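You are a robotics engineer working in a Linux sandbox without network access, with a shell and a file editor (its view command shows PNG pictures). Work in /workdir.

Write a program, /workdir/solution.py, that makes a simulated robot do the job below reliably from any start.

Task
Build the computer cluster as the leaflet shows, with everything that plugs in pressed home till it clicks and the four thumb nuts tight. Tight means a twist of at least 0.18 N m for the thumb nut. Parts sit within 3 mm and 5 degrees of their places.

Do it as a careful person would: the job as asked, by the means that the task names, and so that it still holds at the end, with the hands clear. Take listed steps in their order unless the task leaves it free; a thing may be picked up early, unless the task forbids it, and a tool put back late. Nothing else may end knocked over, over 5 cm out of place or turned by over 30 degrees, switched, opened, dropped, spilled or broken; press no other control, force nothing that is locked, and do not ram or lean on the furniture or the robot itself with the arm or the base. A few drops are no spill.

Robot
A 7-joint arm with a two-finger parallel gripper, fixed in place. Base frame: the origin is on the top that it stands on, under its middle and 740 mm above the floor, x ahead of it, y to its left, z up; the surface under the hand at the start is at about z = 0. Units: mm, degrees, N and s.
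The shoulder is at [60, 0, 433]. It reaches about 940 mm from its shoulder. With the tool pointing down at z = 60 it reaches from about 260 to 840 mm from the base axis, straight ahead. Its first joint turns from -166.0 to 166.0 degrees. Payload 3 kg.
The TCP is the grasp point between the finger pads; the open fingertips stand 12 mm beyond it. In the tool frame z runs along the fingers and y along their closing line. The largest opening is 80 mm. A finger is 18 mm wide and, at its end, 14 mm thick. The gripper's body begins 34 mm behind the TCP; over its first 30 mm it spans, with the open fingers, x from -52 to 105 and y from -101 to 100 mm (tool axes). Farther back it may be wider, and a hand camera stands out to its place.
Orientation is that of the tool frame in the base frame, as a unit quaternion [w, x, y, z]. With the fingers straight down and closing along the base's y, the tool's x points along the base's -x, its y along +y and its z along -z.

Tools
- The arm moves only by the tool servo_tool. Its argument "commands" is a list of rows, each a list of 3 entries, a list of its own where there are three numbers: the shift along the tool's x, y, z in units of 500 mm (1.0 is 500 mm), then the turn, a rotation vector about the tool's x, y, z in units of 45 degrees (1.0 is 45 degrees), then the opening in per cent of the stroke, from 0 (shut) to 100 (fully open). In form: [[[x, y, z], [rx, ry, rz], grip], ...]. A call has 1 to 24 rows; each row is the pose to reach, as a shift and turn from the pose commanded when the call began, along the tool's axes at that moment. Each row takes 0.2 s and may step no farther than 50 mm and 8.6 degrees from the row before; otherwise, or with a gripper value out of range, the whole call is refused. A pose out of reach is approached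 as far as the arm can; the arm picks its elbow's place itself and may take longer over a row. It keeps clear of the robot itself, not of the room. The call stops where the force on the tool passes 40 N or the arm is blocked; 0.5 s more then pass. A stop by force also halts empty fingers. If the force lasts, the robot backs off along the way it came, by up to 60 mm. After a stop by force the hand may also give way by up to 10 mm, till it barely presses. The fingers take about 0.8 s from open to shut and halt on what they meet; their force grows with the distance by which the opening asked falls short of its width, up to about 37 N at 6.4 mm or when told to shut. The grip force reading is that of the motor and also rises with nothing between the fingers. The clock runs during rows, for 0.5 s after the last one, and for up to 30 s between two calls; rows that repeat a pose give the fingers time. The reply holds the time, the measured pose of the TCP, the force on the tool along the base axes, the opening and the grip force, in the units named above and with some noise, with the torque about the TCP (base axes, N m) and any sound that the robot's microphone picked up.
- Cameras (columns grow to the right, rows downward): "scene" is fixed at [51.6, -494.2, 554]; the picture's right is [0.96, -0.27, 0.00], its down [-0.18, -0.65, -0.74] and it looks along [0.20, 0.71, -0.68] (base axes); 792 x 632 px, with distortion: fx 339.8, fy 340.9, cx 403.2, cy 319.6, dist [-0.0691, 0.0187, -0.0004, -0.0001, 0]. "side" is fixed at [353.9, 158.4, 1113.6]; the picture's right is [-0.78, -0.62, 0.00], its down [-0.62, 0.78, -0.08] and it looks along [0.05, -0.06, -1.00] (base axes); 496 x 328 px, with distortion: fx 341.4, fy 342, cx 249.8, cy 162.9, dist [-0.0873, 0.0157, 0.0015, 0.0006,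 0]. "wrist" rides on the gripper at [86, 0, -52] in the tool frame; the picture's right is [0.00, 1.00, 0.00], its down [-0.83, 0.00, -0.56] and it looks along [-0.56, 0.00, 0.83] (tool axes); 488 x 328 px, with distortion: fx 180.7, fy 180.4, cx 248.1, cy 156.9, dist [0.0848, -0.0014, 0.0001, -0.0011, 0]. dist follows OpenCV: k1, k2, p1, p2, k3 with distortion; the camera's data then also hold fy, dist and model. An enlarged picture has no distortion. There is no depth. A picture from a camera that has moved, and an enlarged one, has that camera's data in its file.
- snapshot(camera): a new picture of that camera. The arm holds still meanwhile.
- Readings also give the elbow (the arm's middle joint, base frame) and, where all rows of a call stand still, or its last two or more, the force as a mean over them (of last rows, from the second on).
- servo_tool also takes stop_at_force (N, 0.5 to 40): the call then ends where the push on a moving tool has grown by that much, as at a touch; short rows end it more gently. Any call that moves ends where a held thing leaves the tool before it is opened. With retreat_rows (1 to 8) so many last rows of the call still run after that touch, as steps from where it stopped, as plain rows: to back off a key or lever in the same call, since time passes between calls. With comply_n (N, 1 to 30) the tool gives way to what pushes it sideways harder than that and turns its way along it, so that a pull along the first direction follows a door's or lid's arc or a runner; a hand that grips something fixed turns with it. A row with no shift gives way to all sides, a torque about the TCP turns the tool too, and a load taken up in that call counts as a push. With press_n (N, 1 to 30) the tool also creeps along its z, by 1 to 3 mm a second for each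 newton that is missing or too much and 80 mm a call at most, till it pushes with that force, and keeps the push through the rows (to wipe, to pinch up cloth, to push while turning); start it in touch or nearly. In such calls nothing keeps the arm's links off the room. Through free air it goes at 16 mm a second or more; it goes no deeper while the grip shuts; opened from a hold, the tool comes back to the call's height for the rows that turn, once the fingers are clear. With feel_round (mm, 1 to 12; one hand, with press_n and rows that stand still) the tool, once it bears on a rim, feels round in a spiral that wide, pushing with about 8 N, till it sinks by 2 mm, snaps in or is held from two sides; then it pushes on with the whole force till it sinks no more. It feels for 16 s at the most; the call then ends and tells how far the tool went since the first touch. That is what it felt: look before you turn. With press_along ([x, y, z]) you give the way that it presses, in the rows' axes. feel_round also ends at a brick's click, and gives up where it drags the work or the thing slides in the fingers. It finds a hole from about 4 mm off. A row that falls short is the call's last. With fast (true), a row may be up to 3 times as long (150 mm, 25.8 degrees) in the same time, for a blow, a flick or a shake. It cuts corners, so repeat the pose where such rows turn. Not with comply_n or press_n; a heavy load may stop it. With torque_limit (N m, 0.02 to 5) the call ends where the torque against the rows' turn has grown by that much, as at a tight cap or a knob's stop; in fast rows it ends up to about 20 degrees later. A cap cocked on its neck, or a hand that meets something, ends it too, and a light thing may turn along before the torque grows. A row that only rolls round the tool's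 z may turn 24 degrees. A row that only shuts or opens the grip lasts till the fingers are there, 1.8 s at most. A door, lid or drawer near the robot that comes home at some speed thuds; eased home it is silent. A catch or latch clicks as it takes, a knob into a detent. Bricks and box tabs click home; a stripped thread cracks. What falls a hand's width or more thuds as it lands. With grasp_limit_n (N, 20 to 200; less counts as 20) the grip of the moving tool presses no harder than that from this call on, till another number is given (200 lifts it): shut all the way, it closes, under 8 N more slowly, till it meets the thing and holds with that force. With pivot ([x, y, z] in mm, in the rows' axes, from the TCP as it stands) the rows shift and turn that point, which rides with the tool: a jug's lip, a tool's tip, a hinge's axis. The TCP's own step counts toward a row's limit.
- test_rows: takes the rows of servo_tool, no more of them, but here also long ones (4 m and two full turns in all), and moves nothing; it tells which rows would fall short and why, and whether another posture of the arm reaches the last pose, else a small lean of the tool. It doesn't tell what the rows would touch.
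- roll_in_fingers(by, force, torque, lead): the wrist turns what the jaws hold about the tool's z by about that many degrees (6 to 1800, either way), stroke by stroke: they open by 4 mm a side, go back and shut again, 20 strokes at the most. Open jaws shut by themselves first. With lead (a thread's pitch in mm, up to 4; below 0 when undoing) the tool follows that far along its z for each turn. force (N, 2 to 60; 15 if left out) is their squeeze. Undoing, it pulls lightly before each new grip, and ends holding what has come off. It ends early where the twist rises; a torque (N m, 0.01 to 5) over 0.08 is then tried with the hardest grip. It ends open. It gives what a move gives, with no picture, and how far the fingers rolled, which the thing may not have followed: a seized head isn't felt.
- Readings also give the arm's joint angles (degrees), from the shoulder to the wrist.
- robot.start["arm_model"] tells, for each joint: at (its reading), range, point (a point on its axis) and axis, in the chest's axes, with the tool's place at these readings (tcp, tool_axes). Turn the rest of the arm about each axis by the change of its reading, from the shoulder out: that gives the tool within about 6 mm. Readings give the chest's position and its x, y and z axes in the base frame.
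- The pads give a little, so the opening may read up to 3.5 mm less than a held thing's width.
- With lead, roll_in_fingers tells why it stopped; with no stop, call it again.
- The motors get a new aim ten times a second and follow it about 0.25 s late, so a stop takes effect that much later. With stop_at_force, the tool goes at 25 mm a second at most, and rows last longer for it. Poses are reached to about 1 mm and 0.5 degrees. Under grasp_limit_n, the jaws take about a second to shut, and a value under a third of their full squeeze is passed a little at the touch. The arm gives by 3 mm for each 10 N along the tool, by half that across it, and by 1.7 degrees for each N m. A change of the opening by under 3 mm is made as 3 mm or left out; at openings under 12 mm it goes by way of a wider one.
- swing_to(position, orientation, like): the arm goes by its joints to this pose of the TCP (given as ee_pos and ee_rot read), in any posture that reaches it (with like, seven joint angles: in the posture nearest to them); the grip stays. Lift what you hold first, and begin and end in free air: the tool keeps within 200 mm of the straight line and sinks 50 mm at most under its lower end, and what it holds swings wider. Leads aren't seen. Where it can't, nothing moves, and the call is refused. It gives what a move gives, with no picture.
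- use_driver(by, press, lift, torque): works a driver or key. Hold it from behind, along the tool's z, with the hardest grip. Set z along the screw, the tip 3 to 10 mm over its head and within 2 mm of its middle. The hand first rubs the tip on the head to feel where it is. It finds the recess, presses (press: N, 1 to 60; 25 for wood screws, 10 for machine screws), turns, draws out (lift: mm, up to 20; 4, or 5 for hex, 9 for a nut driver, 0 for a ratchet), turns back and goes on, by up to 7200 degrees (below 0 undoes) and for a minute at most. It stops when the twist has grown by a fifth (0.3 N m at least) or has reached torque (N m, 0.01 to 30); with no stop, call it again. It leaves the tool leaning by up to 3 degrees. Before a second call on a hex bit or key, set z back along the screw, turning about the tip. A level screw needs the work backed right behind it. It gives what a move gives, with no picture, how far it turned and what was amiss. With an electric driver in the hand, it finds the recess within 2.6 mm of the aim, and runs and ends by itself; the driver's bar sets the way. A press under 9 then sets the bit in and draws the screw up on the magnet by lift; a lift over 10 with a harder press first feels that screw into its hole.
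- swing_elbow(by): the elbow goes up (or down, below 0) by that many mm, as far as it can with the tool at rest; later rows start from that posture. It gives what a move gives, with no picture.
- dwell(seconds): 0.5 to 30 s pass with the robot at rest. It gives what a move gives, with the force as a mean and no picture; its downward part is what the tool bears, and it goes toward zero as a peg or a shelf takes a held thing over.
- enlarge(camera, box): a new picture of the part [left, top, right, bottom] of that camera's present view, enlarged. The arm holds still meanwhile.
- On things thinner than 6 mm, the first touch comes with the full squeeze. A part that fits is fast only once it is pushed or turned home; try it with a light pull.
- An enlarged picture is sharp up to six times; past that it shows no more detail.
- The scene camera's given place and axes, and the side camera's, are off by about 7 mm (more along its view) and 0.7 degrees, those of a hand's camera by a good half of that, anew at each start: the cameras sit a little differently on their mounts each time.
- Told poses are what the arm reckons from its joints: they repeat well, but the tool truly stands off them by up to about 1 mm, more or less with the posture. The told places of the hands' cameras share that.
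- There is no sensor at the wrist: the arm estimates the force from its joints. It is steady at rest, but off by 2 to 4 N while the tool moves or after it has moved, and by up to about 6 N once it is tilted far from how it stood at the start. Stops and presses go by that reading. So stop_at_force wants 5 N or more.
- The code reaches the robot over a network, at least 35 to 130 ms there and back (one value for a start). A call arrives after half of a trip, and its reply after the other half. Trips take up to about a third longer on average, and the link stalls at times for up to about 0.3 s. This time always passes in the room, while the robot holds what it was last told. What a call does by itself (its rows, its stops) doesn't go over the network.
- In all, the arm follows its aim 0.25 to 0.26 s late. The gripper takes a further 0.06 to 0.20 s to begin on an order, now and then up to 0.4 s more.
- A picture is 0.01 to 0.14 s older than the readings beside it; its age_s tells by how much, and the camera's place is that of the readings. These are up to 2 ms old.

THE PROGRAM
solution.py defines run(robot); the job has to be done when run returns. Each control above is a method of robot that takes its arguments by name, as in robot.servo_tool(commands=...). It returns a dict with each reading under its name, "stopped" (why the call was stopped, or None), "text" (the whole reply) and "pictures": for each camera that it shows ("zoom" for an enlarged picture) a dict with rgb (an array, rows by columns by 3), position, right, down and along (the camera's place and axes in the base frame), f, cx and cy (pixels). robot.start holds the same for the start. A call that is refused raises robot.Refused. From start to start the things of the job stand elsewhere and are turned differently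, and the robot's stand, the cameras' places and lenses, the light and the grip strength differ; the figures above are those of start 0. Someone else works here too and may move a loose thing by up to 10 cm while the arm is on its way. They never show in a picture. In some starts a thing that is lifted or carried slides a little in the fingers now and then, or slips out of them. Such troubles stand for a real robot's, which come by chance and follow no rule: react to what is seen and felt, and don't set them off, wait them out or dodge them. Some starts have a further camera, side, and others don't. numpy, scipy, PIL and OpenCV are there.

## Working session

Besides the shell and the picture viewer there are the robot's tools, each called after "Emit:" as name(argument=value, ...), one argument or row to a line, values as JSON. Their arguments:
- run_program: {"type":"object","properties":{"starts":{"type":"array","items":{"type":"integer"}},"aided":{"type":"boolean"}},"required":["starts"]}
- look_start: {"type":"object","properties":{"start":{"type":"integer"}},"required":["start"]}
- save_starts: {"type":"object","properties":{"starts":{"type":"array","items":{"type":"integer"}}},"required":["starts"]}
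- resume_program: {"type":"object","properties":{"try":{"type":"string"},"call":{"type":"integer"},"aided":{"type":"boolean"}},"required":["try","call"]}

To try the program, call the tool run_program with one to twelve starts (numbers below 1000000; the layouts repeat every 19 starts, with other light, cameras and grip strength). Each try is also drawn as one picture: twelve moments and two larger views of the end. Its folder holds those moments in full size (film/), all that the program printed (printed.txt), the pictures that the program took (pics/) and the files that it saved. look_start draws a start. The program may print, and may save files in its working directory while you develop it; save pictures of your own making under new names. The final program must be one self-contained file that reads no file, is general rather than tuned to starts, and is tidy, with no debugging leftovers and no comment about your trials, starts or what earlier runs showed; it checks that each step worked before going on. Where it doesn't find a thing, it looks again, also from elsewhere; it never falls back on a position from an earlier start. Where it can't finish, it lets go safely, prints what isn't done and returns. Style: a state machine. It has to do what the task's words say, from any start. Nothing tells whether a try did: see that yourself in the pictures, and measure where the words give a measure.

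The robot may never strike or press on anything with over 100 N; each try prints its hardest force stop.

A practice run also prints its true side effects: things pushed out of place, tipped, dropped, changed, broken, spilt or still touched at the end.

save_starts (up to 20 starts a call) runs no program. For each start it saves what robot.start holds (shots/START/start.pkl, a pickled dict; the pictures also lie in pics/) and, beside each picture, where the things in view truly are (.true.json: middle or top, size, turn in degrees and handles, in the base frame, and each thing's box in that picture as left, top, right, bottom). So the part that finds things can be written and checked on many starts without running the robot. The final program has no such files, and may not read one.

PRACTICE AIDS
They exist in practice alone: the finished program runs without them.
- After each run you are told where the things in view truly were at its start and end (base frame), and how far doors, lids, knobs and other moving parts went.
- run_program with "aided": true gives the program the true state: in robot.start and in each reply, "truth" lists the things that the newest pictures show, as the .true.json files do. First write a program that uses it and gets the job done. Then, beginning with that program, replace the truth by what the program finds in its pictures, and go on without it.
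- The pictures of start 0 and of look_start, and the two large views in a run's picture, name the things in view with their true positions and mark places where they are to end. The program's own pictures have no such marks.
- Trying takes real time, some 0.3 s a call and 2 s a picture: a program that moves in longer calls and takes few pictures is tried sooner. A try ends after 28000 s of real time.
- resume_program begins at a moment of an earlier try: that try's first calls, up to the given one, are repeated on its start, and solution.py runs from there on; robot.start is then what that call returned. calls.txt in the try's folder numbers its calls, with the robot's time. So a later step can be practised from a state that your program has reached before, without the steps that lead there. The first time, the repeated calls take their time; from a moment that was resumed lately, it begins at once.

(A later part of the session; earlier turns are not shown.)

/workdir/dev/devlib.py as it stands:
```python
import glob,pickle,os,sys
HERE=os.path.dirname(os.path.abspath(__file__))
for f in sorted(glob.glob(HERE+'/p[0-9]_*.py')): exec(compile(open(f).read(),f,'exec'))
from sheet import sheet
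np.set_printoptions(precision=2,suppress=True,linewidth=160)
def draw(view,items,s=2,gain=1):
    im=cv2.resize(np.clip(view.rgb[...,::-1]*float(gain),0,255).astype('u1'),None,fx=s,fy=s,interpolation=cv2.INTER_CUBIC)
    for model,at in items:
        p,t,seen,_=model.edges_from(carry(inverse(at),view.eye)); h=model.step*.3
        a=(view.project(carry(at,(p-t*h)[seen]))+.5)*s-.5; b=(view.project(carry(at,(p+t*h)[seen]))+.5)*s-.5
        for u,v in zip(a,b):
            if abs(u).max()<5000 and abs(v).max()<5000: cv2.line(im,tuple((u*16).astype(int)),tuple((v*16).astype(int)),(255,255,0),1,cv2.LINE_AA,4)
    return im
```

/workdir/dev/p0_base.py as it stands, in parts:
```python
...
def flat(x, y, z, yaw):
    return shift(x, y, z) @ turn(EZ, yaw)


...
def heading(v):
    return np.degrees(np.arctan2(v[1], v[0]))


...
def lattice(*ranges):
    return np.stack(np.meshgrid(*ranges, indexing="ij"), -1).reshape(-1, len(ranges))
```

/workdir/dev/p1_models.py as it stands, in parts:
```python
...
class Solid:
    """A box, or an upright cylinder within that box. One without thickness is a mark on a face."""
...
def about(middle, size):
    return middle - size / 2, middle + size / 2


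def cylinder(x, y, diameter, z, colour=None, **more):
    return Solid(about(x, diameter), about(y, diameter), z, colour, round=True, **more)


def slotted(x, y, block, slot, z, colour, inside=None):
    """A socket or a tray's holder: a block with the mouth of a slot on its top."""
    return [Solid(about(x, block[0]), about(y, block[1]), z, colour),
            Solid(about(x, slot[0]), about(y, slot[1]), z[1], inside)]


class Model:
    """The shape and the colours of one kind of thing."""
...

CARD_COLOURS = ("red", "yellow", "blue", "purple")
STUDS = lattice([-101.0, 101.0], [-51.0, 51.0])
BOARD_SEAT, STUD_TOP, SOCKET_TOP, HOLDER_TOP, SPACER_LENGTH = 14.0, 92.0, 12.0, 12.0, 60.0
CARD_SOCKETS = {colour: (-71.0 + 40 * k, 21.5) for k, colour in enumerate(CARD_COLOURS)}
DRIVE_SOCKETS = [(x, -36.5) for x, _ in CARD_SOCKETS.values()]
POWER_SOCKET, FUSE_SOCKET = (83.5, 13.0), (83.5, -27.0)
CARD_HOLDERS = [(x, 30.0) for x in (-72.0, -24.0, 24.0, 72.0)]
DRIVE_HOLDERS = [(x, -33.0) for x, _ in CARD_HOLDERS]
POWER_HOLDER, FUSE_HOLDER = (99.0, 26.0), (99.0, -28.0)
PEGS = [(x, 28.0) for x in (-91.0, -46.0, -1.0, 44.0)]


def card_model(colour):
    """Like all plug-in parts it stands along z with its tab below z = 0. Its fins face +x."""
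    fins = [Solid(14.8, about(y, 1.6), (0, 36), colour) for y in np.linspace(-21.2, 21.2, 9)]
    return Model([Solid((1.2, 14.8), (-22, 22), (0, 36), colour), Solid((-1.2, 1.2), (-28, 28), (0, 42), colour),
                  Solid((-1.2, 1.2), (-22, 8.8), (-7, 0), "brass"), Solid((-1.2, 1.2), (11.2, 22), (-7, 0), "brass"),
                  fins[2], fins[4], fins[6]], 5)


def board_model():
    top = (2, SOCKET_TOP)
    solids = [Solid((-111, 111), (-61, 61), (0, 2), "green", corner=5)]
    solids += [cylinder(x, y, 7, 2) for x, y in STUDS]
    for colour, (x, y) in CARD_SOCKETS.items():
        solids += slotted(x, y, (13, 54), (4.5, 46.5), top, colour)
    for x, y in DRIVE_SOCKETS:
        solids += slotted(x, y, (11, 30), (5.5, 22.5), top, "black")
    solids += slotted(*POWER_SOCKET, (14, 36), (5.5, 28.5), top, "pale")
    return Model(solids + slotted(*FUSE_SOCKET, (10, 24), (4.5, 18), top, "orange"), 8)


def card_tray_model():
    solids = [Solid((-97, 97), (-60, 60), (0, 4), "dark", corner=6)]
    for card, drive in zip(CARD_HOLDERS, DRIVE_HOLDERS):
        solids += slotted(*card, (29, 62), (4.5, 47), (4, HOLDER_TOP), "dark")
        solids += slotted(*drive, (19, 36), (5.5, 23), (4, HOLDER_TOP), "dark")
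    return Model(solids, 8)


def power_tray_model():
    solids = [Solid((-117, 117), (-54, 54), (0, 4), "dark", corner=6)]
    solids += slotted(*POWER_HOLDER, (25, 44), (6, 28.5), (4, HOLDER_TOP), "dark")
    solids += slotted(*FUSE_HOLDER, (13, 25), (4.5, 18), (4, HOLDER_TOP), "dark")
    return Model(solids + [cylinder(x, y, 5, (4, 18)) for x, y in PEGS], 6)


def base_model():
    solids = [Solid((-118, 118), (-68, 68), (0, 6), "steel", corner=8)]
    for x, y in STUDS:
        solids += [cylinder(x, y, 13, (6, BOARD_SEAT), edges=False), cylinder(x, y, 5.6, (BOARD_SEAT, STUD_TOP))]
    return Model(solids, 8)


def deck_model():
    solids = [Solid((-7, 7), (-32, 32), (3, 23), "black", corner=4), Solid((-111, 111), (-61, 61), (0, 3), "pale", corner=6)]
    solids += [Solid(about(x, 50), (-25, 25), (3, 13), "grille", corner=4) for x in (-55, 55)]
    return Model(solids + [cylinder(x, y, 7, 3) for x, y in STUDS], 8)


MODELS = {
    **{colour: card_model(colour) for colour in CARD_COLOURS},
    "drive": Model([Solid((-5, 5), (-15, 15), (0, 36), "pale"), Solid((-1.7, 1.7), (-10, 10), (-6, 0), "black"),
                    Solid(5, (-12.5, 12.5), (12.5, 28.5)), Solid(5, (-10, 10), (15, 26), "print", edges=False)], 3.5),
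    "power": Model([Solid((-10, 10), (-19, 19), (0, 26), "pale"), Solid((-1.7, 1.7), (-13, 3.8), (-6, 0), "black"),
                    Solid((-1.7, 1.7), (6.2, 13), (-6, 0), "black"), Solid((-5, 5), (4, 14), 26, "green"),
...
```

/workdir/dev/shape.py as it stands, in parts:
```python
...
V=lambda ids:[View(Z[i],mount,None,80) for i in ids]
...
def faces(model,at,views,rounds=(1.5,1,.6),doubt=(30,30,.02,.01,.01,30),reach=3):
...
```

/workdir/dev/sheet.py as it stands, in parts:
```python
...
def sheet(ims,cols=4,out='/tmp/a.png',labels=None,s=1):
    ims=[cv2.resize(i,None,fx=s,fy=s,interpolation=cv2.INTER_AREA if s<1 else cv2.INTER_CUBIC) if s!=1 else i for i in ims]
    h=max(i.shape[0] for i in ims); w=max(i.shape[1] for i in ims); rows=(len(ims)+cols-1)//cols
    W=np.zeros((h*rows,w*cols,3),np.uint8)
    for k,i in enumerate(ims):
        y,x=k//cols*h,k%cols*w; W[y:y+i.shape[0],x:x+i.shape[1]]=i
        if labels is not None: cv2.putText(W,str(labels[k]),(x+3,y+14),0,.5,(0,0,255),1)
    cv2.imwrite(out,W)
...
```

```bash
cd /workdir/dev; cat exp_lib.py kin0.py calib0.py sheet.py grid.py; cat ../show_truth.py; cat ../solution.py
```

```text
import numpy as np, pickle, time
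from scipy.spatial.transform import Rotation as Rot
def qmat(q): return Rot.from_quat([q[1],q[2],q[3],q[0]]).as_matrix()
def down(yaw,tilt=0):
    R=np.array([[-1,0,0],[0,1,0],[0,0,-1.]])
    return Rot.from_euler('z',yaw,degrees=True).as_matrix()@R@Rot.from_euler('y',tilt,degrees=True).as_matrix()
class Arm:
    def __init__(s,robot):
        s.r=robot; s.take(robot.start); s.grip=100; s.pics=[]
    def take(s,r):
        s.last=r; s.p=np.array(r['ee_pos']); s.R=qmat(r['ee_rot']); return r
    def move(s,p,R=None,grip=None,step=45,**kw):
        R=s.R if R is None else R
        if grip is not None: s.grip=grip
        while True:
            d=s.R.T@(np.array(p,float)-s.p); w=Rot.from_matrix(s.R.T@R).as_rotvec(degrees=True)
            n=max(1,int(np.ceil(max(np.linalg.norm(d)/step,np.linalg.norm(w)/8))))
            rows=[[list(d*k/n/500),list(w*k/n/45),s.grip] for k in range(1,min(n,24)+1)]
            t=time.time(); r=s.take(s.r.servo_tool(commands=rows,**kw))
            print('move',n,'%.2fs'%(time.time()-t),'t',r['time'],r['stopped'],np.round(s.p-p,2),np.round(Rot.from_matrix(s.R.T@R).as_rotvec(degrees=True),2),r['joint angles'],list(r.get('pictures',{})))
            if n<=24 or r['stopped']: return r
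    def zoom(s,cam,box,tag=''):
        t=time.time(); r=s.r.enlarge(camera=cam,box=[int(b) for b in box]); z=dict(r['pictures']['zoom']); z.update(p=s.p,R=s.R,tag=tag,cam=cam,q=s.last['joint angles'],grip=s.last['grip_width']); s.pics.append(z)
        print('zoom %.2fs'%(time.time()-t)); return z
    def snap(s,cam,tag=''):
        t=time.time(); r=s.r.snapshot(camera=cam); z=dict(r['pictures'][cam]); z.update(p=s.p,R=s.R,tag=tag,cam=cam,q=s.last['joint angles'],grip=s.last['grip_width']); s.pics.append(z)
        print('snap %.2fs'%(time.time()-t)); return z
    def zoom_at(s,cam,P,half,tag=''):
        c=s.r.start['pictures'][cam]
        if cam=='wrist':
            R0=qmat(s.r.start['ee_rot']); p0=np.array(s.r.start['ee_pos']); M=s.R@R0.T
            pos=s.p+M@(c['position']-p0); A=np.array([M@c[k] for k in('right','down','along')])
        else: pos=c['position']; A=np.array([c[k] for k in('right','down','along')])
        v=A@(np.array(P)-pos); x=v[:2]/v[2]; r2=x@x; x=x*(1+c['dist'][0]*r2+c['dist'][1]*r2*r2)
        u=c['f']*x+[c['cx'],c['cy']]; H,W=c['rgb'].shape[:2]; h=max(half*c['f']/v[2],H/12); w=h*W/H
        return s.zoom(cam,[max(0,u[0]-w),max(0,u[1]-h),min(W,u[0]+w),min(H,u[1]+h)],tag)
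    def save(s,name='pics.pkl'): pickle.dump(s.pics,open(name,'wb'))
import numpy as np
from scipy.spatial.transform import Rotation as Rot
class Kin:
    def __init__(s,start):
        m=start['arm_model']; C=np.array(start['chest axes']).T; c=np.array(start['chest position'])
        s.at=np.array(m['at']); s.lo,s.hi=np.array(m['range']).T
        s.pt=np.array(m['point'])@C.T+c; s.ax=np.array(m['axis'])@C.T; s.ax/=np.linalg.norm(s.ax,axis=1)[:,None]
        s.tcp=C@m['tcp']+c; s.R=C@np.array(m['tool_axes']).T
    def fk(s,q):
        R=np.eye(3); t=np.zeros(3); P=[];A=[]
        for i in range(7):
            P.append(R@s.pt[i]+t); A.append(R@s.ax[i])
            Q=Rot.from_rotvec(s.ax[i]*np.radians(q[i]-s.at[i])).as_matrix()
            t=t+R@(s.pt[i]-Q@s.pt[i]); R=R@Q
        return R@s.tcp+t,R@s.R,np.array(P),np.array(A)
    def ik(s,p,R,q,n=60):
        q=np.array(q,float)
        for _ in range(n):
            p0,R0,P,A=s.fk(q); e=np.r_[p-p0,300*Rot.from_matrix(R@R0.T).as_rotvec()]
            if np.linalg.norm(e)<.3: return q
            J=np.vstack([np.cross(A,p0-P).T,300*A.T])
            for k in range(3):
                d=np.degrees(J.T@np.linalg.solve(J@J.T+100*np.eye(6),e)); bad=((q<=s.lo+1e-6)&(d<0))|((q>=s.hi-1e-6)&(d>0))
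                if not bad.any(): break
                J[:,bad]=0
            d*=min(1,15/abs(d).max()); q=np.clip(q+d,s.lo,s.hi)
import pickle,numpy as np,cv2
from grid import rect
from scipy.optimize import least_squares
from scipy.spatial.transform import Rotation as Rot
Z=pickle.load(open('../runs/006_start8/pics.pkl','rb'))
def corrected(z,x):
    A=np.array([z['right'],z['down'],z['along']]); u,_,v=np.linalg.svd(A); A=u@v
    o=dict(z); o['position']=z['position']+A.T@x[:3]; B=Rot.from_rotvec(x[3:]).as_matrix().T@A
    o['right'],o['down'],o['along']=B; return o
def ground(z,px,h):
    A=np.array([z['right'],z['down'],z['along']]); d=np.c_[(px-[z['cx'],z['cy']])/z['f'],np.ones(len(px))]@A
    return z['position']+d*((h-z['position'][2])/d[:,2])[:,None]
def proj(z,P):
    A=np.array([z['right'],z['down'],z['along']]); c=(P-z['position'])@A.T; return c[...,:2]/c[...,2:]*z['f']+[z['cx'],z['cy']]
if __name__=='__main__':
  idx=[2,3,4,6,7,8,10,11,12,14]; x=np.zeros(9); x[6]=2
  for it in range(3):
    R=[]; s=3
    for i in idx:
        im=rect(corrected(Z[i],x[:6]),[521,258,x[6]],[1,0,0],[0,1,0],(-140,140),(-140,140),s,grid=False)
        f=im.astype('f'); g=((f[...,1]>f[...,2]*1.15)&(f[...,1]>f[...,0]*1.05)).astype('u1'); g=cv2.erode(cv2.morphologyEx(g,cv2.MORPH_CLOSE,np.ones((7,7))),np.ones((5,5)))
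        G=f.mean(2); G=cv2.GaussianBlur(G,(0,0),1.5)-cv2.GaussianBlur(G,(0,0),4); R.append((G,g))
    M=[]; w=20; m=40 if it==0 else 6
    for a in range(len(idx)):
        for b in range(a+1,len(idx)):
            for v in range(70,770,24):
                for u in range(70,770,24):
                    if R[a][1][v-w:v+w,u-w:u+w].mean()<.98 or R[b][1][v-w:v+w,u-w:u+w].mean()<(.5 if it==0 else .98): continue
                    c=cv2.matchTemplate(R[b][0][v-w-m:v+w+m,u-w-m:u+w+m],R[a][0][v-w:v+w,u-w:u+w],cv2.TM_CCOEFF_NORMED); _,mx,_,(j,k)=cv2.minMaxLoc(c)
                    if mx<.6 or not(0<j<2*m and 0<k<2*m): continue
                    dj=.5*(c[k,j-1]-c[k,j+1])/(c[k,j-1]-2*mx+c[k,j+1]); dk=.5*(c[k-1,j]-c[k+1,j])/(c[k-1,j]-2*mx+c[k+1,j])
                    Pa=np.array([521-140+u/s,258-140+v/s,x[6]]); Pb=Pa+[(j+dj-m)/s,(k+dk-m)/s,0]
                    M.append((a,b,proj(corrected(Z[idx[a]],x[:6]),Pa),proj(corrected(Z[idx[b]],x[:6]),Pb)))
    A=np.array([m[0] for m in M]);B=np.array([m[1] for m in M]);pa=np.array([m[2] for m in M]);pb=np.array([m[3] for m in M])
    def res(x):
        Pa=np.zeros((len(M),3));Pb=Pa.copy()
        for k,i in enumerate(idx):
            z=corrected(Z[i],x[:6]); Pa[A==k]=ground(z,pa[A==k]+.5,2); Pb[B==k]=ground(z,pb[B==k]+.5,2)
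        return np.r_[(Pa-Pb)[:,:2].ravel(),(x[6]-2)*30]
    r=least_squares(res,x,loss='cauchy',f_scale=.3,x_scale=[1,1,1,.003,.003,.003,1,1,1]); x=r.x
    print(len(M),x[:3].round(2),np.degrees(x[3:6]).round(3),x[6:],np.median(abs(r.fun)))
  e=r.fun[:-1].reshape(-1,2)
  for a in range(len(idx)): print(idx[a],[np.median(e[(A==a)&(B==b)],0).round(2).tolist() for b in range(len(idx)) if ((A==a)&(B==b)).sum()>3])
  np.save('x8.npy',x[:6])
import pickle,sys,cv2,numpy as np
def sheet(ims,cols=4,out='/tmp/a.png',labels=None,s=1):
    ims=[cv2.resize(i,None,fx=s,fy=s,interpolation=cv2.INTER_AREA if s<1 else cv2.INTER_CUBIC) if s!=1 else i for i in ims]
    h=max(i.shape[0] for i in ims); w=max(i.shape[1] for i in ims); rows=(len(ims)+cols-1)//cols
    W=np.zeros((h*rows,w*cols,3),np.uint8)
    for k,i in enumerate(ims):
        y,x=k//cols*h,k%cols*w; W[y:y+i.shape[0],x:x+i.shape[1]]=i
        if labels is not None: cv2.putText(W,str(labels[k]),(x+3,y+14),0,.5,(0,0,255),1)
    cv2.imwrite(out,W)
if __name__=='__main__':
    Z=pickle.load(open(sys.argv[1],'rb')); idx=[i for i,z in enumerate(Z) if z['tag'] in sys.argv[2:]]
    sheet([Z[i]['rgb'][...,::-1] for i in idx],labels=idx)
import numpy as np,cv2
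def rect(z,O,U,V,ur,vr,s,step=10,grid=True):
    """rectify picture z onto the plane O+u*U+v*V; v grows downward"""
    u,v=np.meshgrid(np.arange(ur[0],ur[1],1/s),np.arange(vr[0],vr[1],1/s))
    P=np.array(O)+u[...,None]*np.array(U)+v[...,None]*np.array(V)-z['position']
    A=np.array([z['right'],z['down'],z['along']]); c=P@A.T
    x=c[...,:2]/c[...,2:]
    if 'dist' in z:
        r2=(x**2).sum(-1,keepdims=True); x=x*(1+z['dist'][0]*r2+z['dist'][1]*r2*r2)
    im=cv2.remap(z['rgb'][...,::-1].copy(),(x[...,0]*z['f']+z['cx']).astype('f'),(x[...,1]*z.get('fy',z['f'])+z['cy']).astype('f'),cv2.INTER_CUBIC)
    if grid:
        o=im.copy()
        for a in range(int(np.ceil(ur[0]/step))*step,int(ur[1]),step):
            X=int((a-ur[0])*s); cv2.line(o,(X,0),(X,im.shape[0]),(0,0,255) if a%(5*step)==0 else (255,160,0),1)
        for a in range(int(np.ceil(vr[0]/step))*step,int(vr[1]),step):
            Y=int((a-vr[0])*s); cv2.line(o,(0,Y),(im.shape[1],Y),(0,0,255) if a%(5*step)==0 else (255,160,0),1)
        im=cv2.addWeighted(im,.65,o,.35,0)
        for a in range(int(np.ceil(ur[0]/step/2))*step*2,int(ur[1]),2*step): cv2.putText(im,str(a),(int((a-ur[0])*s)+1,11),0,.4,(0,255,255),1)
        for a in range(int(np.ceil(vr[0]/step/2))*step*2,int(vr[1]),2*step): cv2.putText(im,str(a),(1,int((a-vr[0])*s)-1),0,.4,(0,255,255),1)
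    return im
import json,sys,glob,pickle
for s in sys.argv[1:]:
    seen={}
    for f in sorted(glob.glob(f'shots/{s}/pics/*.true.json')):
        d=json.load(open(f))
        for t in d['things']:
            seen[(t['name'],tuple(t['centre']))]=t
    print('start',s, len(seen))
    out=[]
    for k,t in sorted(seen.items()):
        c=t['centre']; n=t['name'].replace(' computer card','').replace('plug-in ','').split()[0]
        out.append(f"{n}({c[0]:.0f},{c[1]:.0f},{c[2]:.0f} y{t['yaw']:.0f} t{t['tilt']})")
    print('  ',' '.join(out))
import numpy as np, pickle, time
from scipy.spatial.transform import Rotation as Rot
def qmat(q): return Rot.from_quat([q[1],q[2],q[3],q[0]]).as_matrix()
def down(yaw,tilt=0):
    R=np.array([[-1,0,0],[0,1,0],[0,0,-1.]])
    return Rot.from_euler('z',yaw,degrees=True).as_matrix()@R@Rot.from_euler('y',tilt,degrees=True).as_matrix()
class Arm:
    def __init__(s,robot):
        s.r=robot; s.take(robot.start); s.grip=100; s.pics=[]
    def take(s,r):
        s.last=r; s.p=np.array(r['ee_pos']); s.R=qmat(r['ee_rot']); return r
    def move(s,p,R=None,grip=None,step=45,**kw):
        R=s.R if R is None else R
        if grip is not None: s.grip=grip
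        while True:
            d=s.R.T@(np.array(p,float)-s.p); w=Rot.from_matrix(s.R.T@R).as_rotvec(degrees=True)
            n=max(1,int(np.ceil(max(np.linalg.norm(d)/step,np.linalg.norm(w)/8))))
            rows=[[list(d*k/n/500),list(w*k/n/45),s.grip] for k in range(1,min(n,24)+1)]
            t=time.time(); r=s.take(s.r.servo_tool(commands=rows,**kw))
            print('move',n,'%.2fs'%(time.time()-t),'t',r['time'],r['stopped'],np.round(s.p-p,2),np.round(Rot.from_matrix(s.R.T@R).as_rotvec(degrees=True),2),r['joint angles'],list(r.get('pictures',{})))
            if n<=24 or r['stopped']: return r
    def zoom(s,cam,box,tag=''):
        t=time.time(); r=s.r.enlarge(camera=cam,box=[int(b) for b in box]); z=dict(r['pictures']['zoom']); z.update(p=s.p,R=s.R,tag=tag,cam=cam,q=s.last['joint angles'],grip=s.last['grip_width']); s.pics.append(z)
        print('zoom %.2fs'%(time.time()-t)); return z
    def snap(s,cam,tag=''):
        t=time.time(); r=s.r.snapshot(camera=cam); z=dict(r['pictures'][cam]); z.update(p=s.p,R=s.R,tag=tag,cam=cam,q=s.last['joint angles'],grip=s.last['grip_width']); s.pics.append(z)
        print('snap %.2fs'%(time.time()-t)); return z
    def zoom_at(s,cam,P,half,tag=''):
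        c=s.r.start['pictures'][cam]
        if cam=='wrist':
            R0=qmat(s.r.start['ee_rot']); p0=np.array(s.r.start['ee_pos']); M=s.R@R0.T
            pos=s.p+M@(c['position']-p0); A=np.array([M@c[k] for k in('right','down','along')])
        else: pos=c['position']; A=np.array([c[k] for k in('right','down','along')])
        v=A@(np.array(P)-pos); x=v[:2]/v[2]; r2=x@x; x=x*(1+c['dist'][0]*r2+c['dist'][1]*r2*r2)
        u=c['f']*x+[c['cx'],c['cy']]; H,W=c['rgb'].shape[:2]; h=max(half*c['f']/v[2],H/12); w=h*W/H
        return s.zoom(cam,[max(0,u[0]-w),max(0,u[1]-h),min(W,u[0]+w),min(H,u[1]+h)],tag)
    def save(s,name='pics.pkl'): pickle.dump(s.pics,open(name,'wb'))
import numpy as np
from scipy.spatial.transform import Rotation as Rot
class Kin:
    def __init__(s,start):
        m=start['arm_model']; C=np.array(start['chest axes']).T; c=np.array(start['chest position'])
        s.at=np.array(m['at']); s.lo,s.hi=np.array(m['range']).T
        s.pt=np.array(m['point'])@C.T+c; s.ax=np.array(m['axis'])@C.T; s.ax/=np.linalg.norm(s.ax,axis=1)[:,None]
        s.tcp=C@m['tcp']+c; s.R=C@np.array(m['tool_axes']).T
    def fk(s,q):
        R=np.eye(3); t=np.zeros(3); P=[];A=[]
        for i in range(7):
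            P.append(R@s.pt[i]+t); A.append(R@s.ax[i])
            Q=Rot.from_rotvec(s.ax[i]*np.radians(q[i]-s.at[i])).as_matrix()
            t=t+R@(s.pt[i]-Q@s.pt[i]); R=R@Q
        return R@s.tcp+t,R@s.R,np.array(P),np.array(A)
    def ik(s,p,R,q,n=60):
        q=np.array(q,float)
        for _ in range(n):
            p0,R0,P,A=s.fk(q); e=np.r_[p-p0,300*Rot.from_matrix(R@R0.T).as_rotvec()]
            if np.linalg.norm(e)<.3: return q
            J=np.vstack([np.cross(A,p0-P).T,300*A.T])
            for k in range(3):
                d=np.degrees(J.T@np.linalg.solve(J@J.T+100*np.eye(6),e)); bad=((q<=s.lo+1e-6)&(d<0))|((q>=s.hi-1e-6)&(d>0))
                if not bad.any(): break
                J[:,bad]=0
            d*=min(1,15/abs(d).max()); q=np.clip(q+d,s.lo,s.hi)
def closeups(a):
    T=[('board',[521,258,5],125),('drive',[323,181,5],35),('base',[378,-27,30],150),('red',[536,-38,8],45),('purple',[439,-141,8],45),('nut',[478,-84,8],25),('tray1',[680,95,8],110),
       ('tray2',[260,-310,8],130),('power',[320,-394,10],35),('fuse',[137,-472,3],20),('fan',[147,-206,8],130)]
    for name,P,half in T:
        P=np.array(P,float); az=np.degrees(np.arctan2(P[1],P[0]-60))
        h=200 if half>100 else 130
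        for k,(y,off) in enumerate([(0,0),(0,1),(90,1),(180,1),(-90,1)]):
            if name=='fan' and y==180: continue
            R=down(az+y); d=(h+52)*0.8*off
            p=P+R[:,0]*(d-86); p[2]=h
            if y==-90: a.move(a.p,down(az+45))
            if np.hypot(p[0]-60,p[1])<300:
                u=np.array([p[0]-60,p[1]]); p[:2]=u/np.linalg.norm(u)*300+[60,0]
            if (p[0]-400)*.697-(p[1]+325)*.717>-20: print('skip',name,y); continue
            if y==-90 and name=='fan': continue
            a.move(p,R)
            a.zoom_at('wrist',P,half,name)
            if name=='board' or k==0: a.snap('wrist','snap')
            if half>100 and k in(0,1,2):
                ya={'board':-116,'base':-136,'tray1':-136,'tray2':-136,'fan':-131}[name]; u=np.array([np.cos(np.radians(ya)),np.sin(np.radians(ya)),0])
                for sg in(-1,1): a.zoom_at('wrist',P+u*sg*65,70,name+'_h')
        a.move(a.p,down(az))
    a.save()
def reach(a):
    rb=a.r; K=Kin(rb.start)
    a.move([400,0,250],down(0))
    def test(p,R):
        d=a.R.T@(np.array(p,float)-a.p); w=Rot.from_matrix(a.R.T@R).as_rotvec(degrees=True)
        t=time.time(); r=rb.test_rows(commands=[[list(d/500),list(w/45),100]]); print('TEST',p,'%.1fs'%(time.time()-t),r)
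    for p in ([235,-70,110],[235,140,110],[340,-70,110],[260,35,70]):
        for y in (0,90,180): test(p,down(y))
    for p,y in (([235,-70,140],90),([235,-70,140],170),([235,140,140],170),([235,140,140],100),([260,35,140],90),([260,35,140],170)):
        R=down(y); q=None
        for s5 in(-140,140):
            q=K.ik(np.array(p),R,[np.degrees(np.arctan2(p[1],p[0]-60)),22,0,160,s5,5,-s5-y])
            if q is not None: break
        print('want',p,y,q)
        if q is None: continue
        qq=Rot.from_matrix(R).as_quat(); t=time.time()
        try: r=a.take(rb.swing_to(position=p,orientation=[qq[3],qq[0],qq[1],qq[2]],like=list(q))); print('%.1fs'%(time.time()-t),r['text'])
        except rb.Refused as e: print('refused',e); continue
        a.move(a.p-[0,0,25]); a.move(a.p+[0,0,60]); a.move(a.p+[40,0,0]); a.snap('scene')
    a.move([500,300,200],down(90)); a.move([400,300,200],down(0))
def run(robot):
    a=Arm(robot)
    if robot.start['ee_pos'][1]>200: closeups(a)
    else: reach(a)
```

View /workdir/start0/pics/000_scene.png

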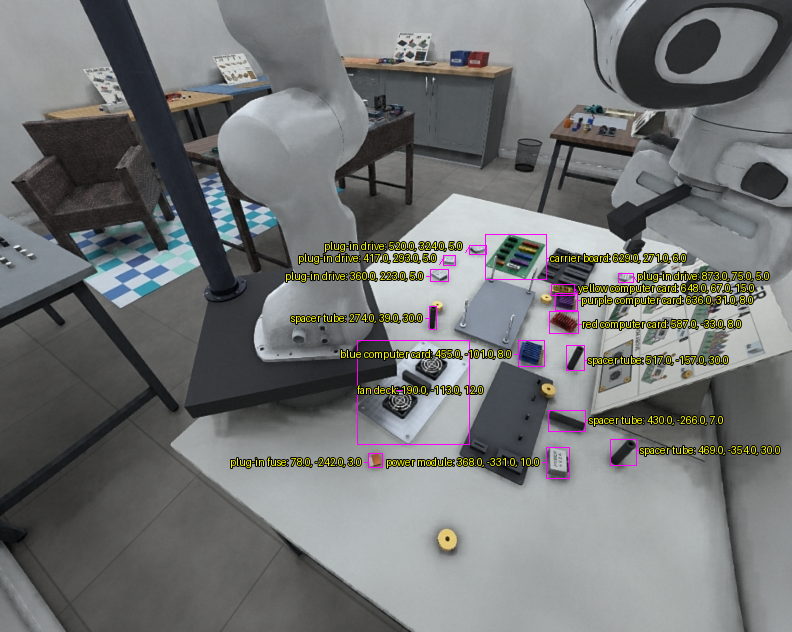

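View /workdir/dev/leaflet.png

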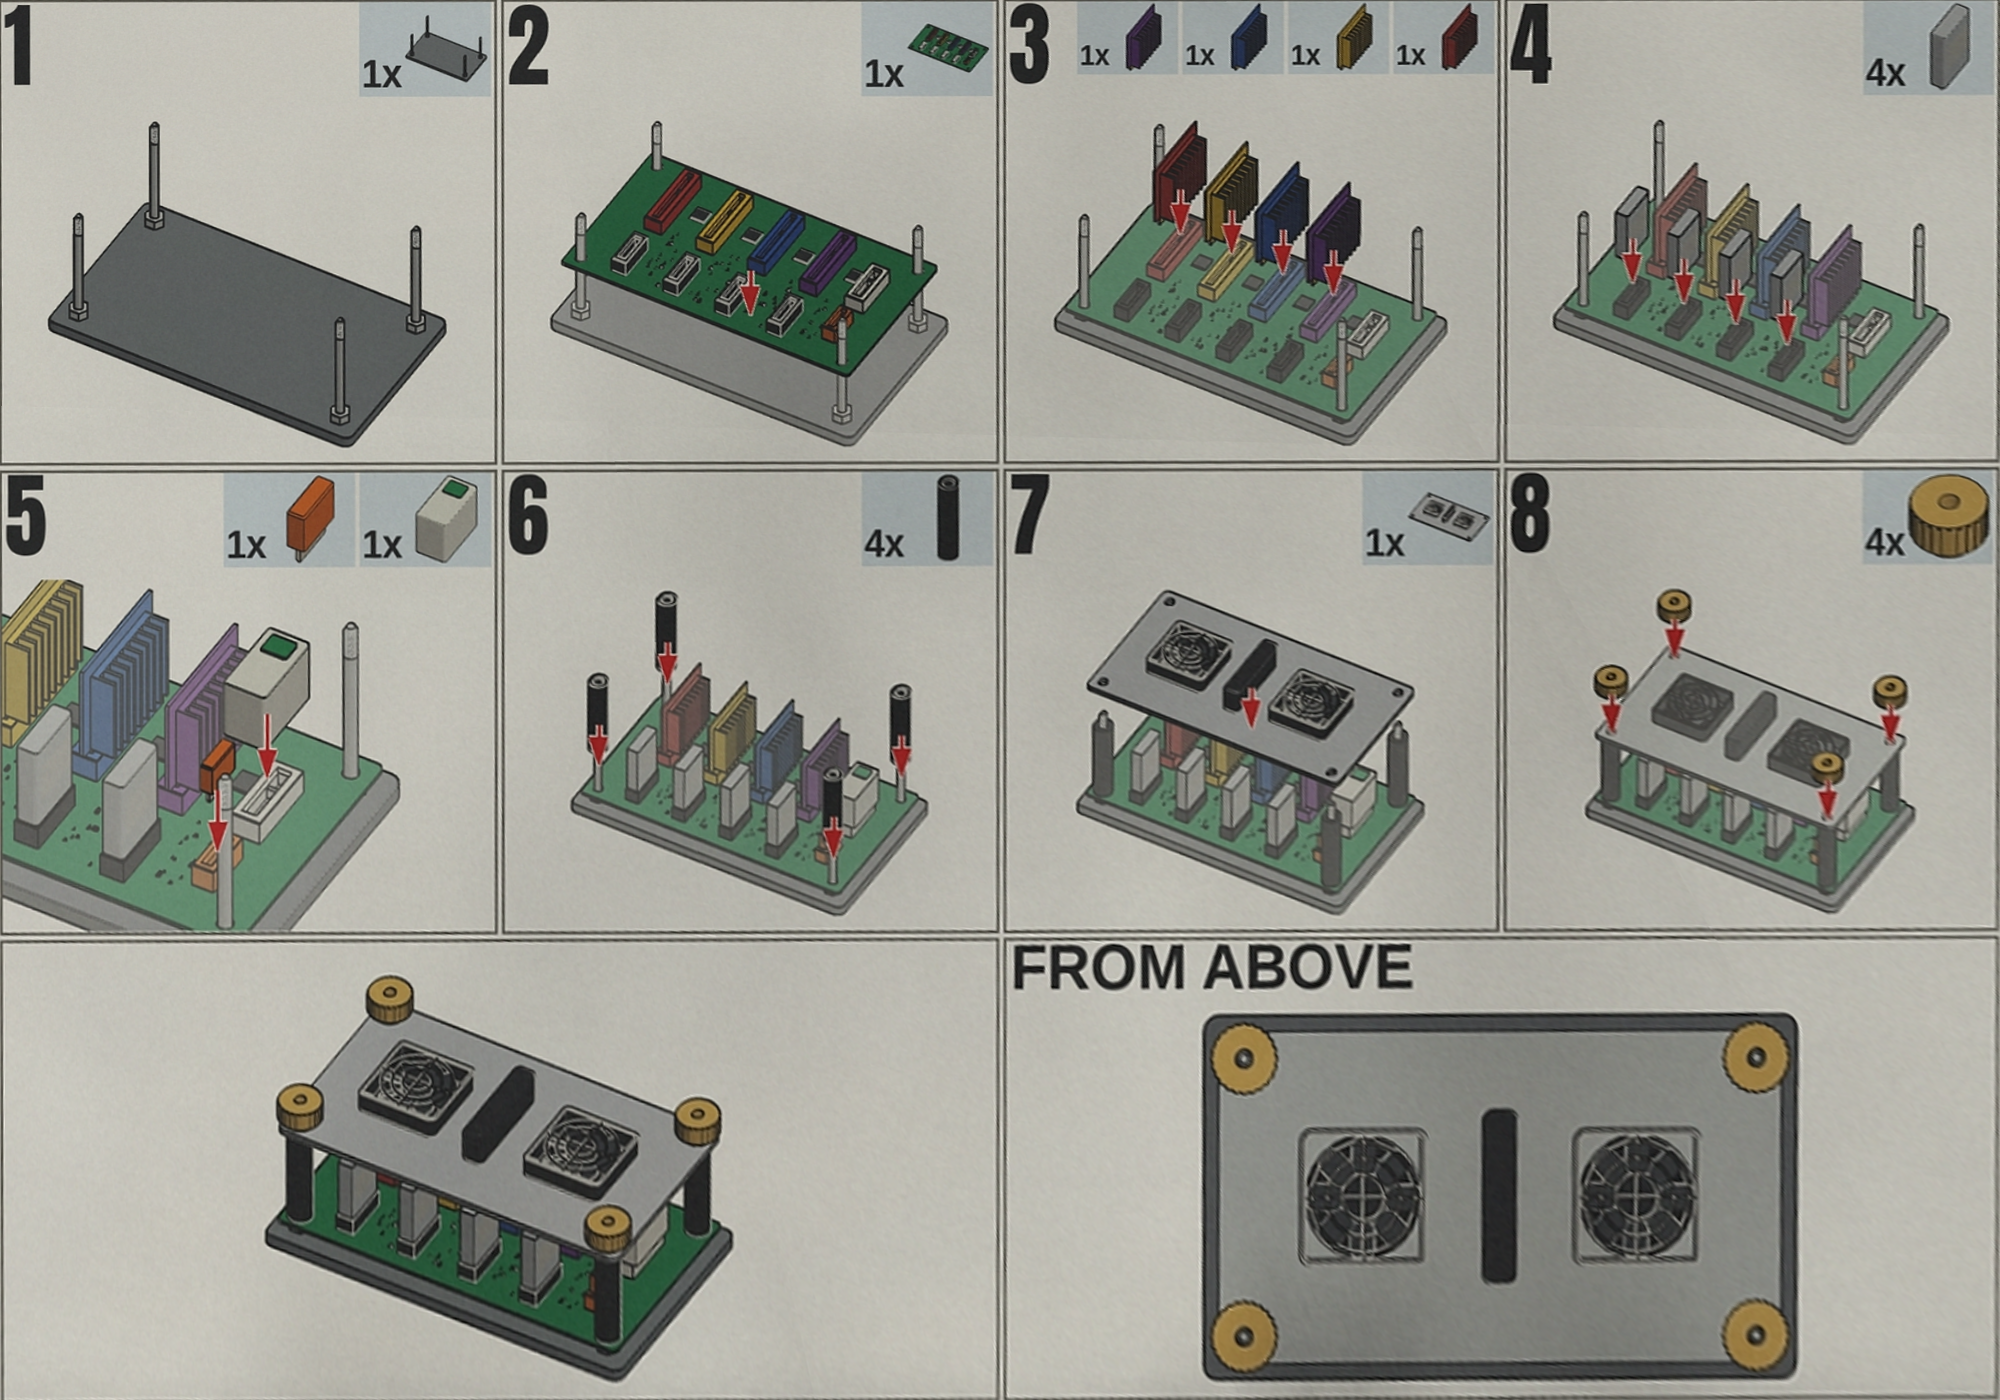

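```bash
cd /workdir/dev; python3 - <<'E'
import re
s=open('p1_models.py').read()
a=s.index('CARD_COLOURS = ('); b=s.index('def card_model')
s=s[:a]+'''CARD_COLOURS = ("red", "yellow", "blue", "purple")
STUDS = lattice([-101.0, 101.0], [-51.0, 51.0])
BOARD_SEAT, STUD_TOP, SOCKET_TOP, HOLDER_TOP, SPACER_LENGTH = 14.0, 92.0, 11.6, 14.0, 60.0
CARD_SOCKETS = {colour: (-72.0 + 40 * k, 22.0) for k, colour in enumerate(CARD_COLOURS)}
DRIVE_SOCKETS = [(x, -36.0) for x, _ in CARD_SOCKETS.values()]
POWER_SOCKET, FUSE_SOCKET = (83.0, 14.0), (83.0, -26.0)
CARD_HOLDERS = [(x, 26.2) for x in (-72.0, -24.0, 24.0, 72.0)]
DRIVE_HOLDERS = [(x, -38.0) for x, _ in CARD_HOLDERS]
POWER_HOLDER, FUSE_HOLDER = (94.0, 24.0), (94.0, -30.0)
PEGS = [(x, 27.0) for x in (-94.0, -48.0, -2.0, 44.0)]


'''+s[b:]
a=s.index('def board_model'); b=s.index('MODELS = {')
s=s[:a]+'''def board_model():
    top = (1.6, SOCKET_TOP)
    solids = [Solid((-111, 111), (-61, 61), (0, 1.6), "green", corner=5)]
    solids += [cylinder(x, y, 6.6, 1.6) for x, y in STUDS]
    for colour, (x, y) in CARD_SOCKETS.items():
        solids += slotted(x, y, (13.2, 54), (3.8, 46.5), top, colour)
    for x, y in DRIVE_SOCKETS:
        solids += slotted(x, y, (10.8, 30), (5.3, 22.4), top, "black")
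    solids += slotted(*POWER_SOCKET, (14.2, 36.2), (5.5, 27.5), top, "pale")
    return Model(solids + slotted(*FUSE_SOCKET, (10.2, 24.2), (3.5, 17.7), top, "orange"), 8)


def card_tray_model():
    solids = [Solid((-98.3, 98.3), (-61, 61), (0, 4), "dark", corner=6)]
    for card, drive in zip(CARD_HOLDERS, DRIVE_HOLDERS):
        solids += slotted(*card, (30, 62), (3.1, 46.8), (4, HOLDER_TOP), "dark")
        solids += slotted(*drive, (20, 36), (4.2, 21.7), (4, HOLDER_TOP), "dark")
    return Model(solids, 8)


def power_tray_model():
    solids = [Solid((-120, 120), (-55, 55), (0, 4), "dark", corner=6)]
    solids += slotted(*POWER_HOLDER, (26, 44), (5.4, 27.8), (4, HOLDER_TOP), "dark")
    solids += slotted(*FUSE_HOLDER, (14, 26), (3, 18), (4, HOLDER_TOP), "dark")
    return Model(solids + [cylinder(x, y, 5.4, (4, 17.5)) for x, y in PEGS], 6)


def base_model():
    solids = [Solid((-119, 119), (-69, 69), (0, 6), "steel", corner=8)]
    for x, y in STUDS:
        solids += [cylinder(x, y, 13, (6, BOARD_SEAT), edges=False), cylinder(x, y, 5.6, (BOARD_SEAT, STUD_TOP))]
    return Model(solids, 8)


def deck_model():
    solids = [Solid((-7, 7), (-32, 32), (3, 23), "black", corner=4), Solid((-111, 111), (-61, 61), (0, 3), "pale", corner=6)]
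    solids += [Solid(about(x, 50), (-25, 25), (3, 13), "grille", corner=4) for x in (-54.5, 54.5)]
    return Model(solids + [cylinder(x, y, 6.6, 3) for x, y in STUDS], 8)


'''+s[b:]
open('p1_models.py','w').write(s)
E
cat > /tmp/s2.py <<'E'
import sys; sys.path.insert(0,'/workdir/dev')
from shape import *
ims=[]
for kind,at,ids in [('power tray',flat(260,-310,0,-136)@flat(-2,-6,0,1),[63,64,66,67,69,70,71]),
     ('base',flat(376,-23,0,-135.2),[24,25,27,28,30,31,32,33])]:
    print(kind); m,at=faces(MODELS[kind],at,V(ids),reach=4); ims+=[draw(v,[(m,at)],1,1.5) for v in V(ids[:8])]
sheet(ims)
E
python3 /tmp/s2.py
```

```text
power tray
support 0.67 pose [ 257.6  -305.19    0.  ] -135.15
   dark mid [ 2.2  -0.07] size [236.65 110.47] x -116.13 120.52 z 2.31 2.97
   dark mid [94.13 23.99] size [25.99 43.98] x 81.14 107.13 z 4.26 13.95
   mark mid [94.12 23.95] size [ 5.4  27.79] x 91.42 96.82 z 14.16 14.16
   dark mid [ 94.24 -30.  ] size [13.83 25.93] x 87.33 101.16 z 4.14 13.89
   mark mid [ 94.16 -30.  ] size [ 2.22 18.  ] x 93.05 95.27 z 14.25 14.25
   None mid [-93.85  27.96] size [5.78 5.78] x -96.74 -90.96 z 4.46 17.27
   None mid [-47.81  27.95] size [5.66 5.66] x -50.64 -44.98 z 4.52 17.36
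   None mid [-1.98 27.54] size [5.12 5.12] x -4.54 0.58 z 4.38 17.22
   None mid [44.13 27.52] size [5.45 5.45] x 41.41 46.86 z 4.87 17.62
base
support 0.5 pose [375.3  -22.91   0.  ] -135.38
   steel mid [-0.09  0.28] size [240.55 137.48] x -120.37 120.18 z -0.28 7.09
   None mid [-101.43  -50.81] size [5.02 5.02] x -103.94 -98.92 z 14.0 90.03
   None mid [-101.74   51.77] size [5.32 5.32] x -104.39 -99.08 z 14.0 92.85
   None mid [101.25 -49.8 ] size [5.53 5.53] x 98.49 104.02 z 14.0 92.89
   None mid [101.3  52.4] size [4.72 4.72] x 98.94 103.66 z 14.0 89.58
```

View /tmp/a.png

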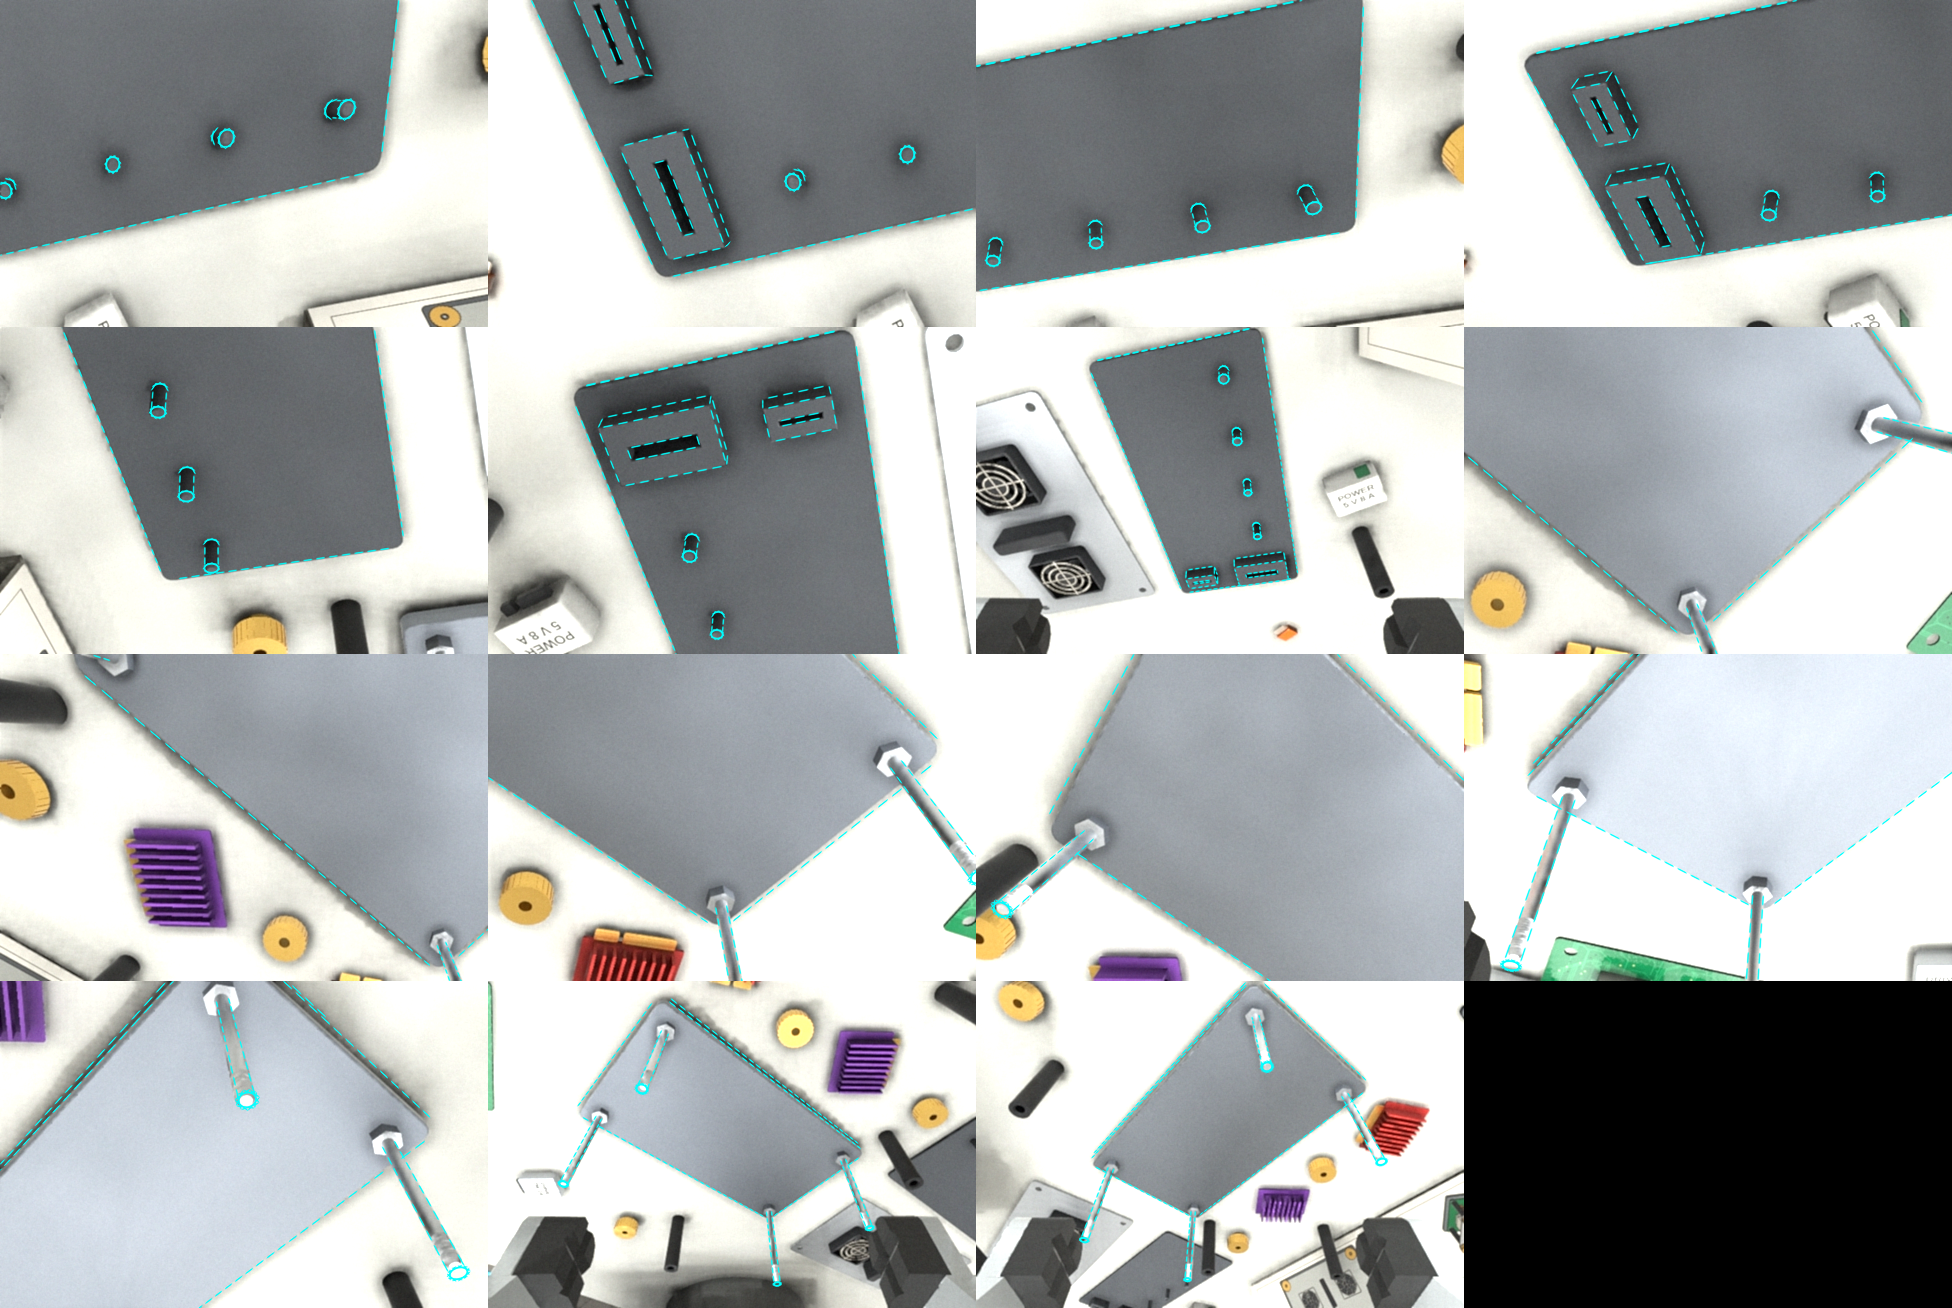

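```bash
cd /workdir/dev; sed -i 's/(255,255,0),1,cv2.LINE_AA/(255,0,255),1,cv2.LINE_AA/' devlib.py; cat > /tmp/s2.py <<'E'
import sys; sys.path.insert(0,'/workdir/dev')
from shape import *
def base(h,d,sx,sy,seat):
    solids = [Solid((-sx, sx), (-sy, sy), (0, h), "steel", corner=8)]
    for x, y in STUDS:
        solids += [cylinder(x, y, 11.5, (h, seat)), cylinder(x, y, d, (seat, 86))]
    return Model(solids, 4)
ims=[]
ids=[24,25,27,28,30,31,32,33]
for h,sx,sy in [(6,118,68),(8,118,68),(8,120,70),(6,120,70),(8,117,67),(5,118,68)]:
    m=base(h,6,sx,sy,14)
    at,s=fit(m,flat(376,-23,0,-135.2),V(ids),doubt=LEVEL,reach=3); print(h,sx,sy,round(s,3),at[:3,3],heading(at[:3,0]))
m,at=faces(base(8,6,118,68,14),flat(376,-23,0,-135.2),V(ids),rounds=(1,.6,.4),reach=3)
ims=[draw(v,[(m,at)],2,1) for v in V([25,28,30,31])]
sheet(ims,2)
E
python3 /tmp/s2.py
```

```text
6 118 68 0.465 [375.96 -23.04  -0.  ] -135.17748799605505
8 118 68 0.509 [375.59 -23.28  -0.01] -135.08813882030518
8 120 70 0.524 [375.75 -23.31  -0.  ] -135.08803851550027
6 120 70 0.54 [375.74 -23.47  -0.  ] -135.10722555810676
8 117 67 0.502 [375.9  -23.21   0.01] -135.11718889138783
5 118 68 0.446 [375.94 -23.07  -0.  ] -135.1676097607919
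support 0.51 pose [375.59 -23.28  -0.01] -135.09
   steel mid [-0.18  0.14] size [235.59 137.05] x -117.98 117.61 z -1.65 7.35
   None mid [-101.01  -50.58] size [12.65 12.65] x -107.33 -94.69 z 10.39 16.13
   None mid [-101.32  -50.58] size [5.34 5.34] x -103.98 -98.65 z 14.0 85.34
   None mid [-101.21   51.23] size [12.76 12.76] x -107.59 -94.83 z 9.72 15.77
   None mid [-101.52   51.77] size [5.38 5.38] x -104.21 -98.83 z 14.0 87.68
   None mid [101.19 -50.29] size [12.15 12.15] x 95.12 107.27 z 10.11 16.28
   None mid [101.11 -50.4 ] size [5.69 5.69] x 98.27 103.96 z 14.0 87.85
   None mid [101.02  51.55] size [12.64 12.64] x 94.7 107.34 z 9.44 16.21
   None mid [101.43  51.75] size [5.85 5.85] x 98.51 104.35 z 14.0 87.21
```

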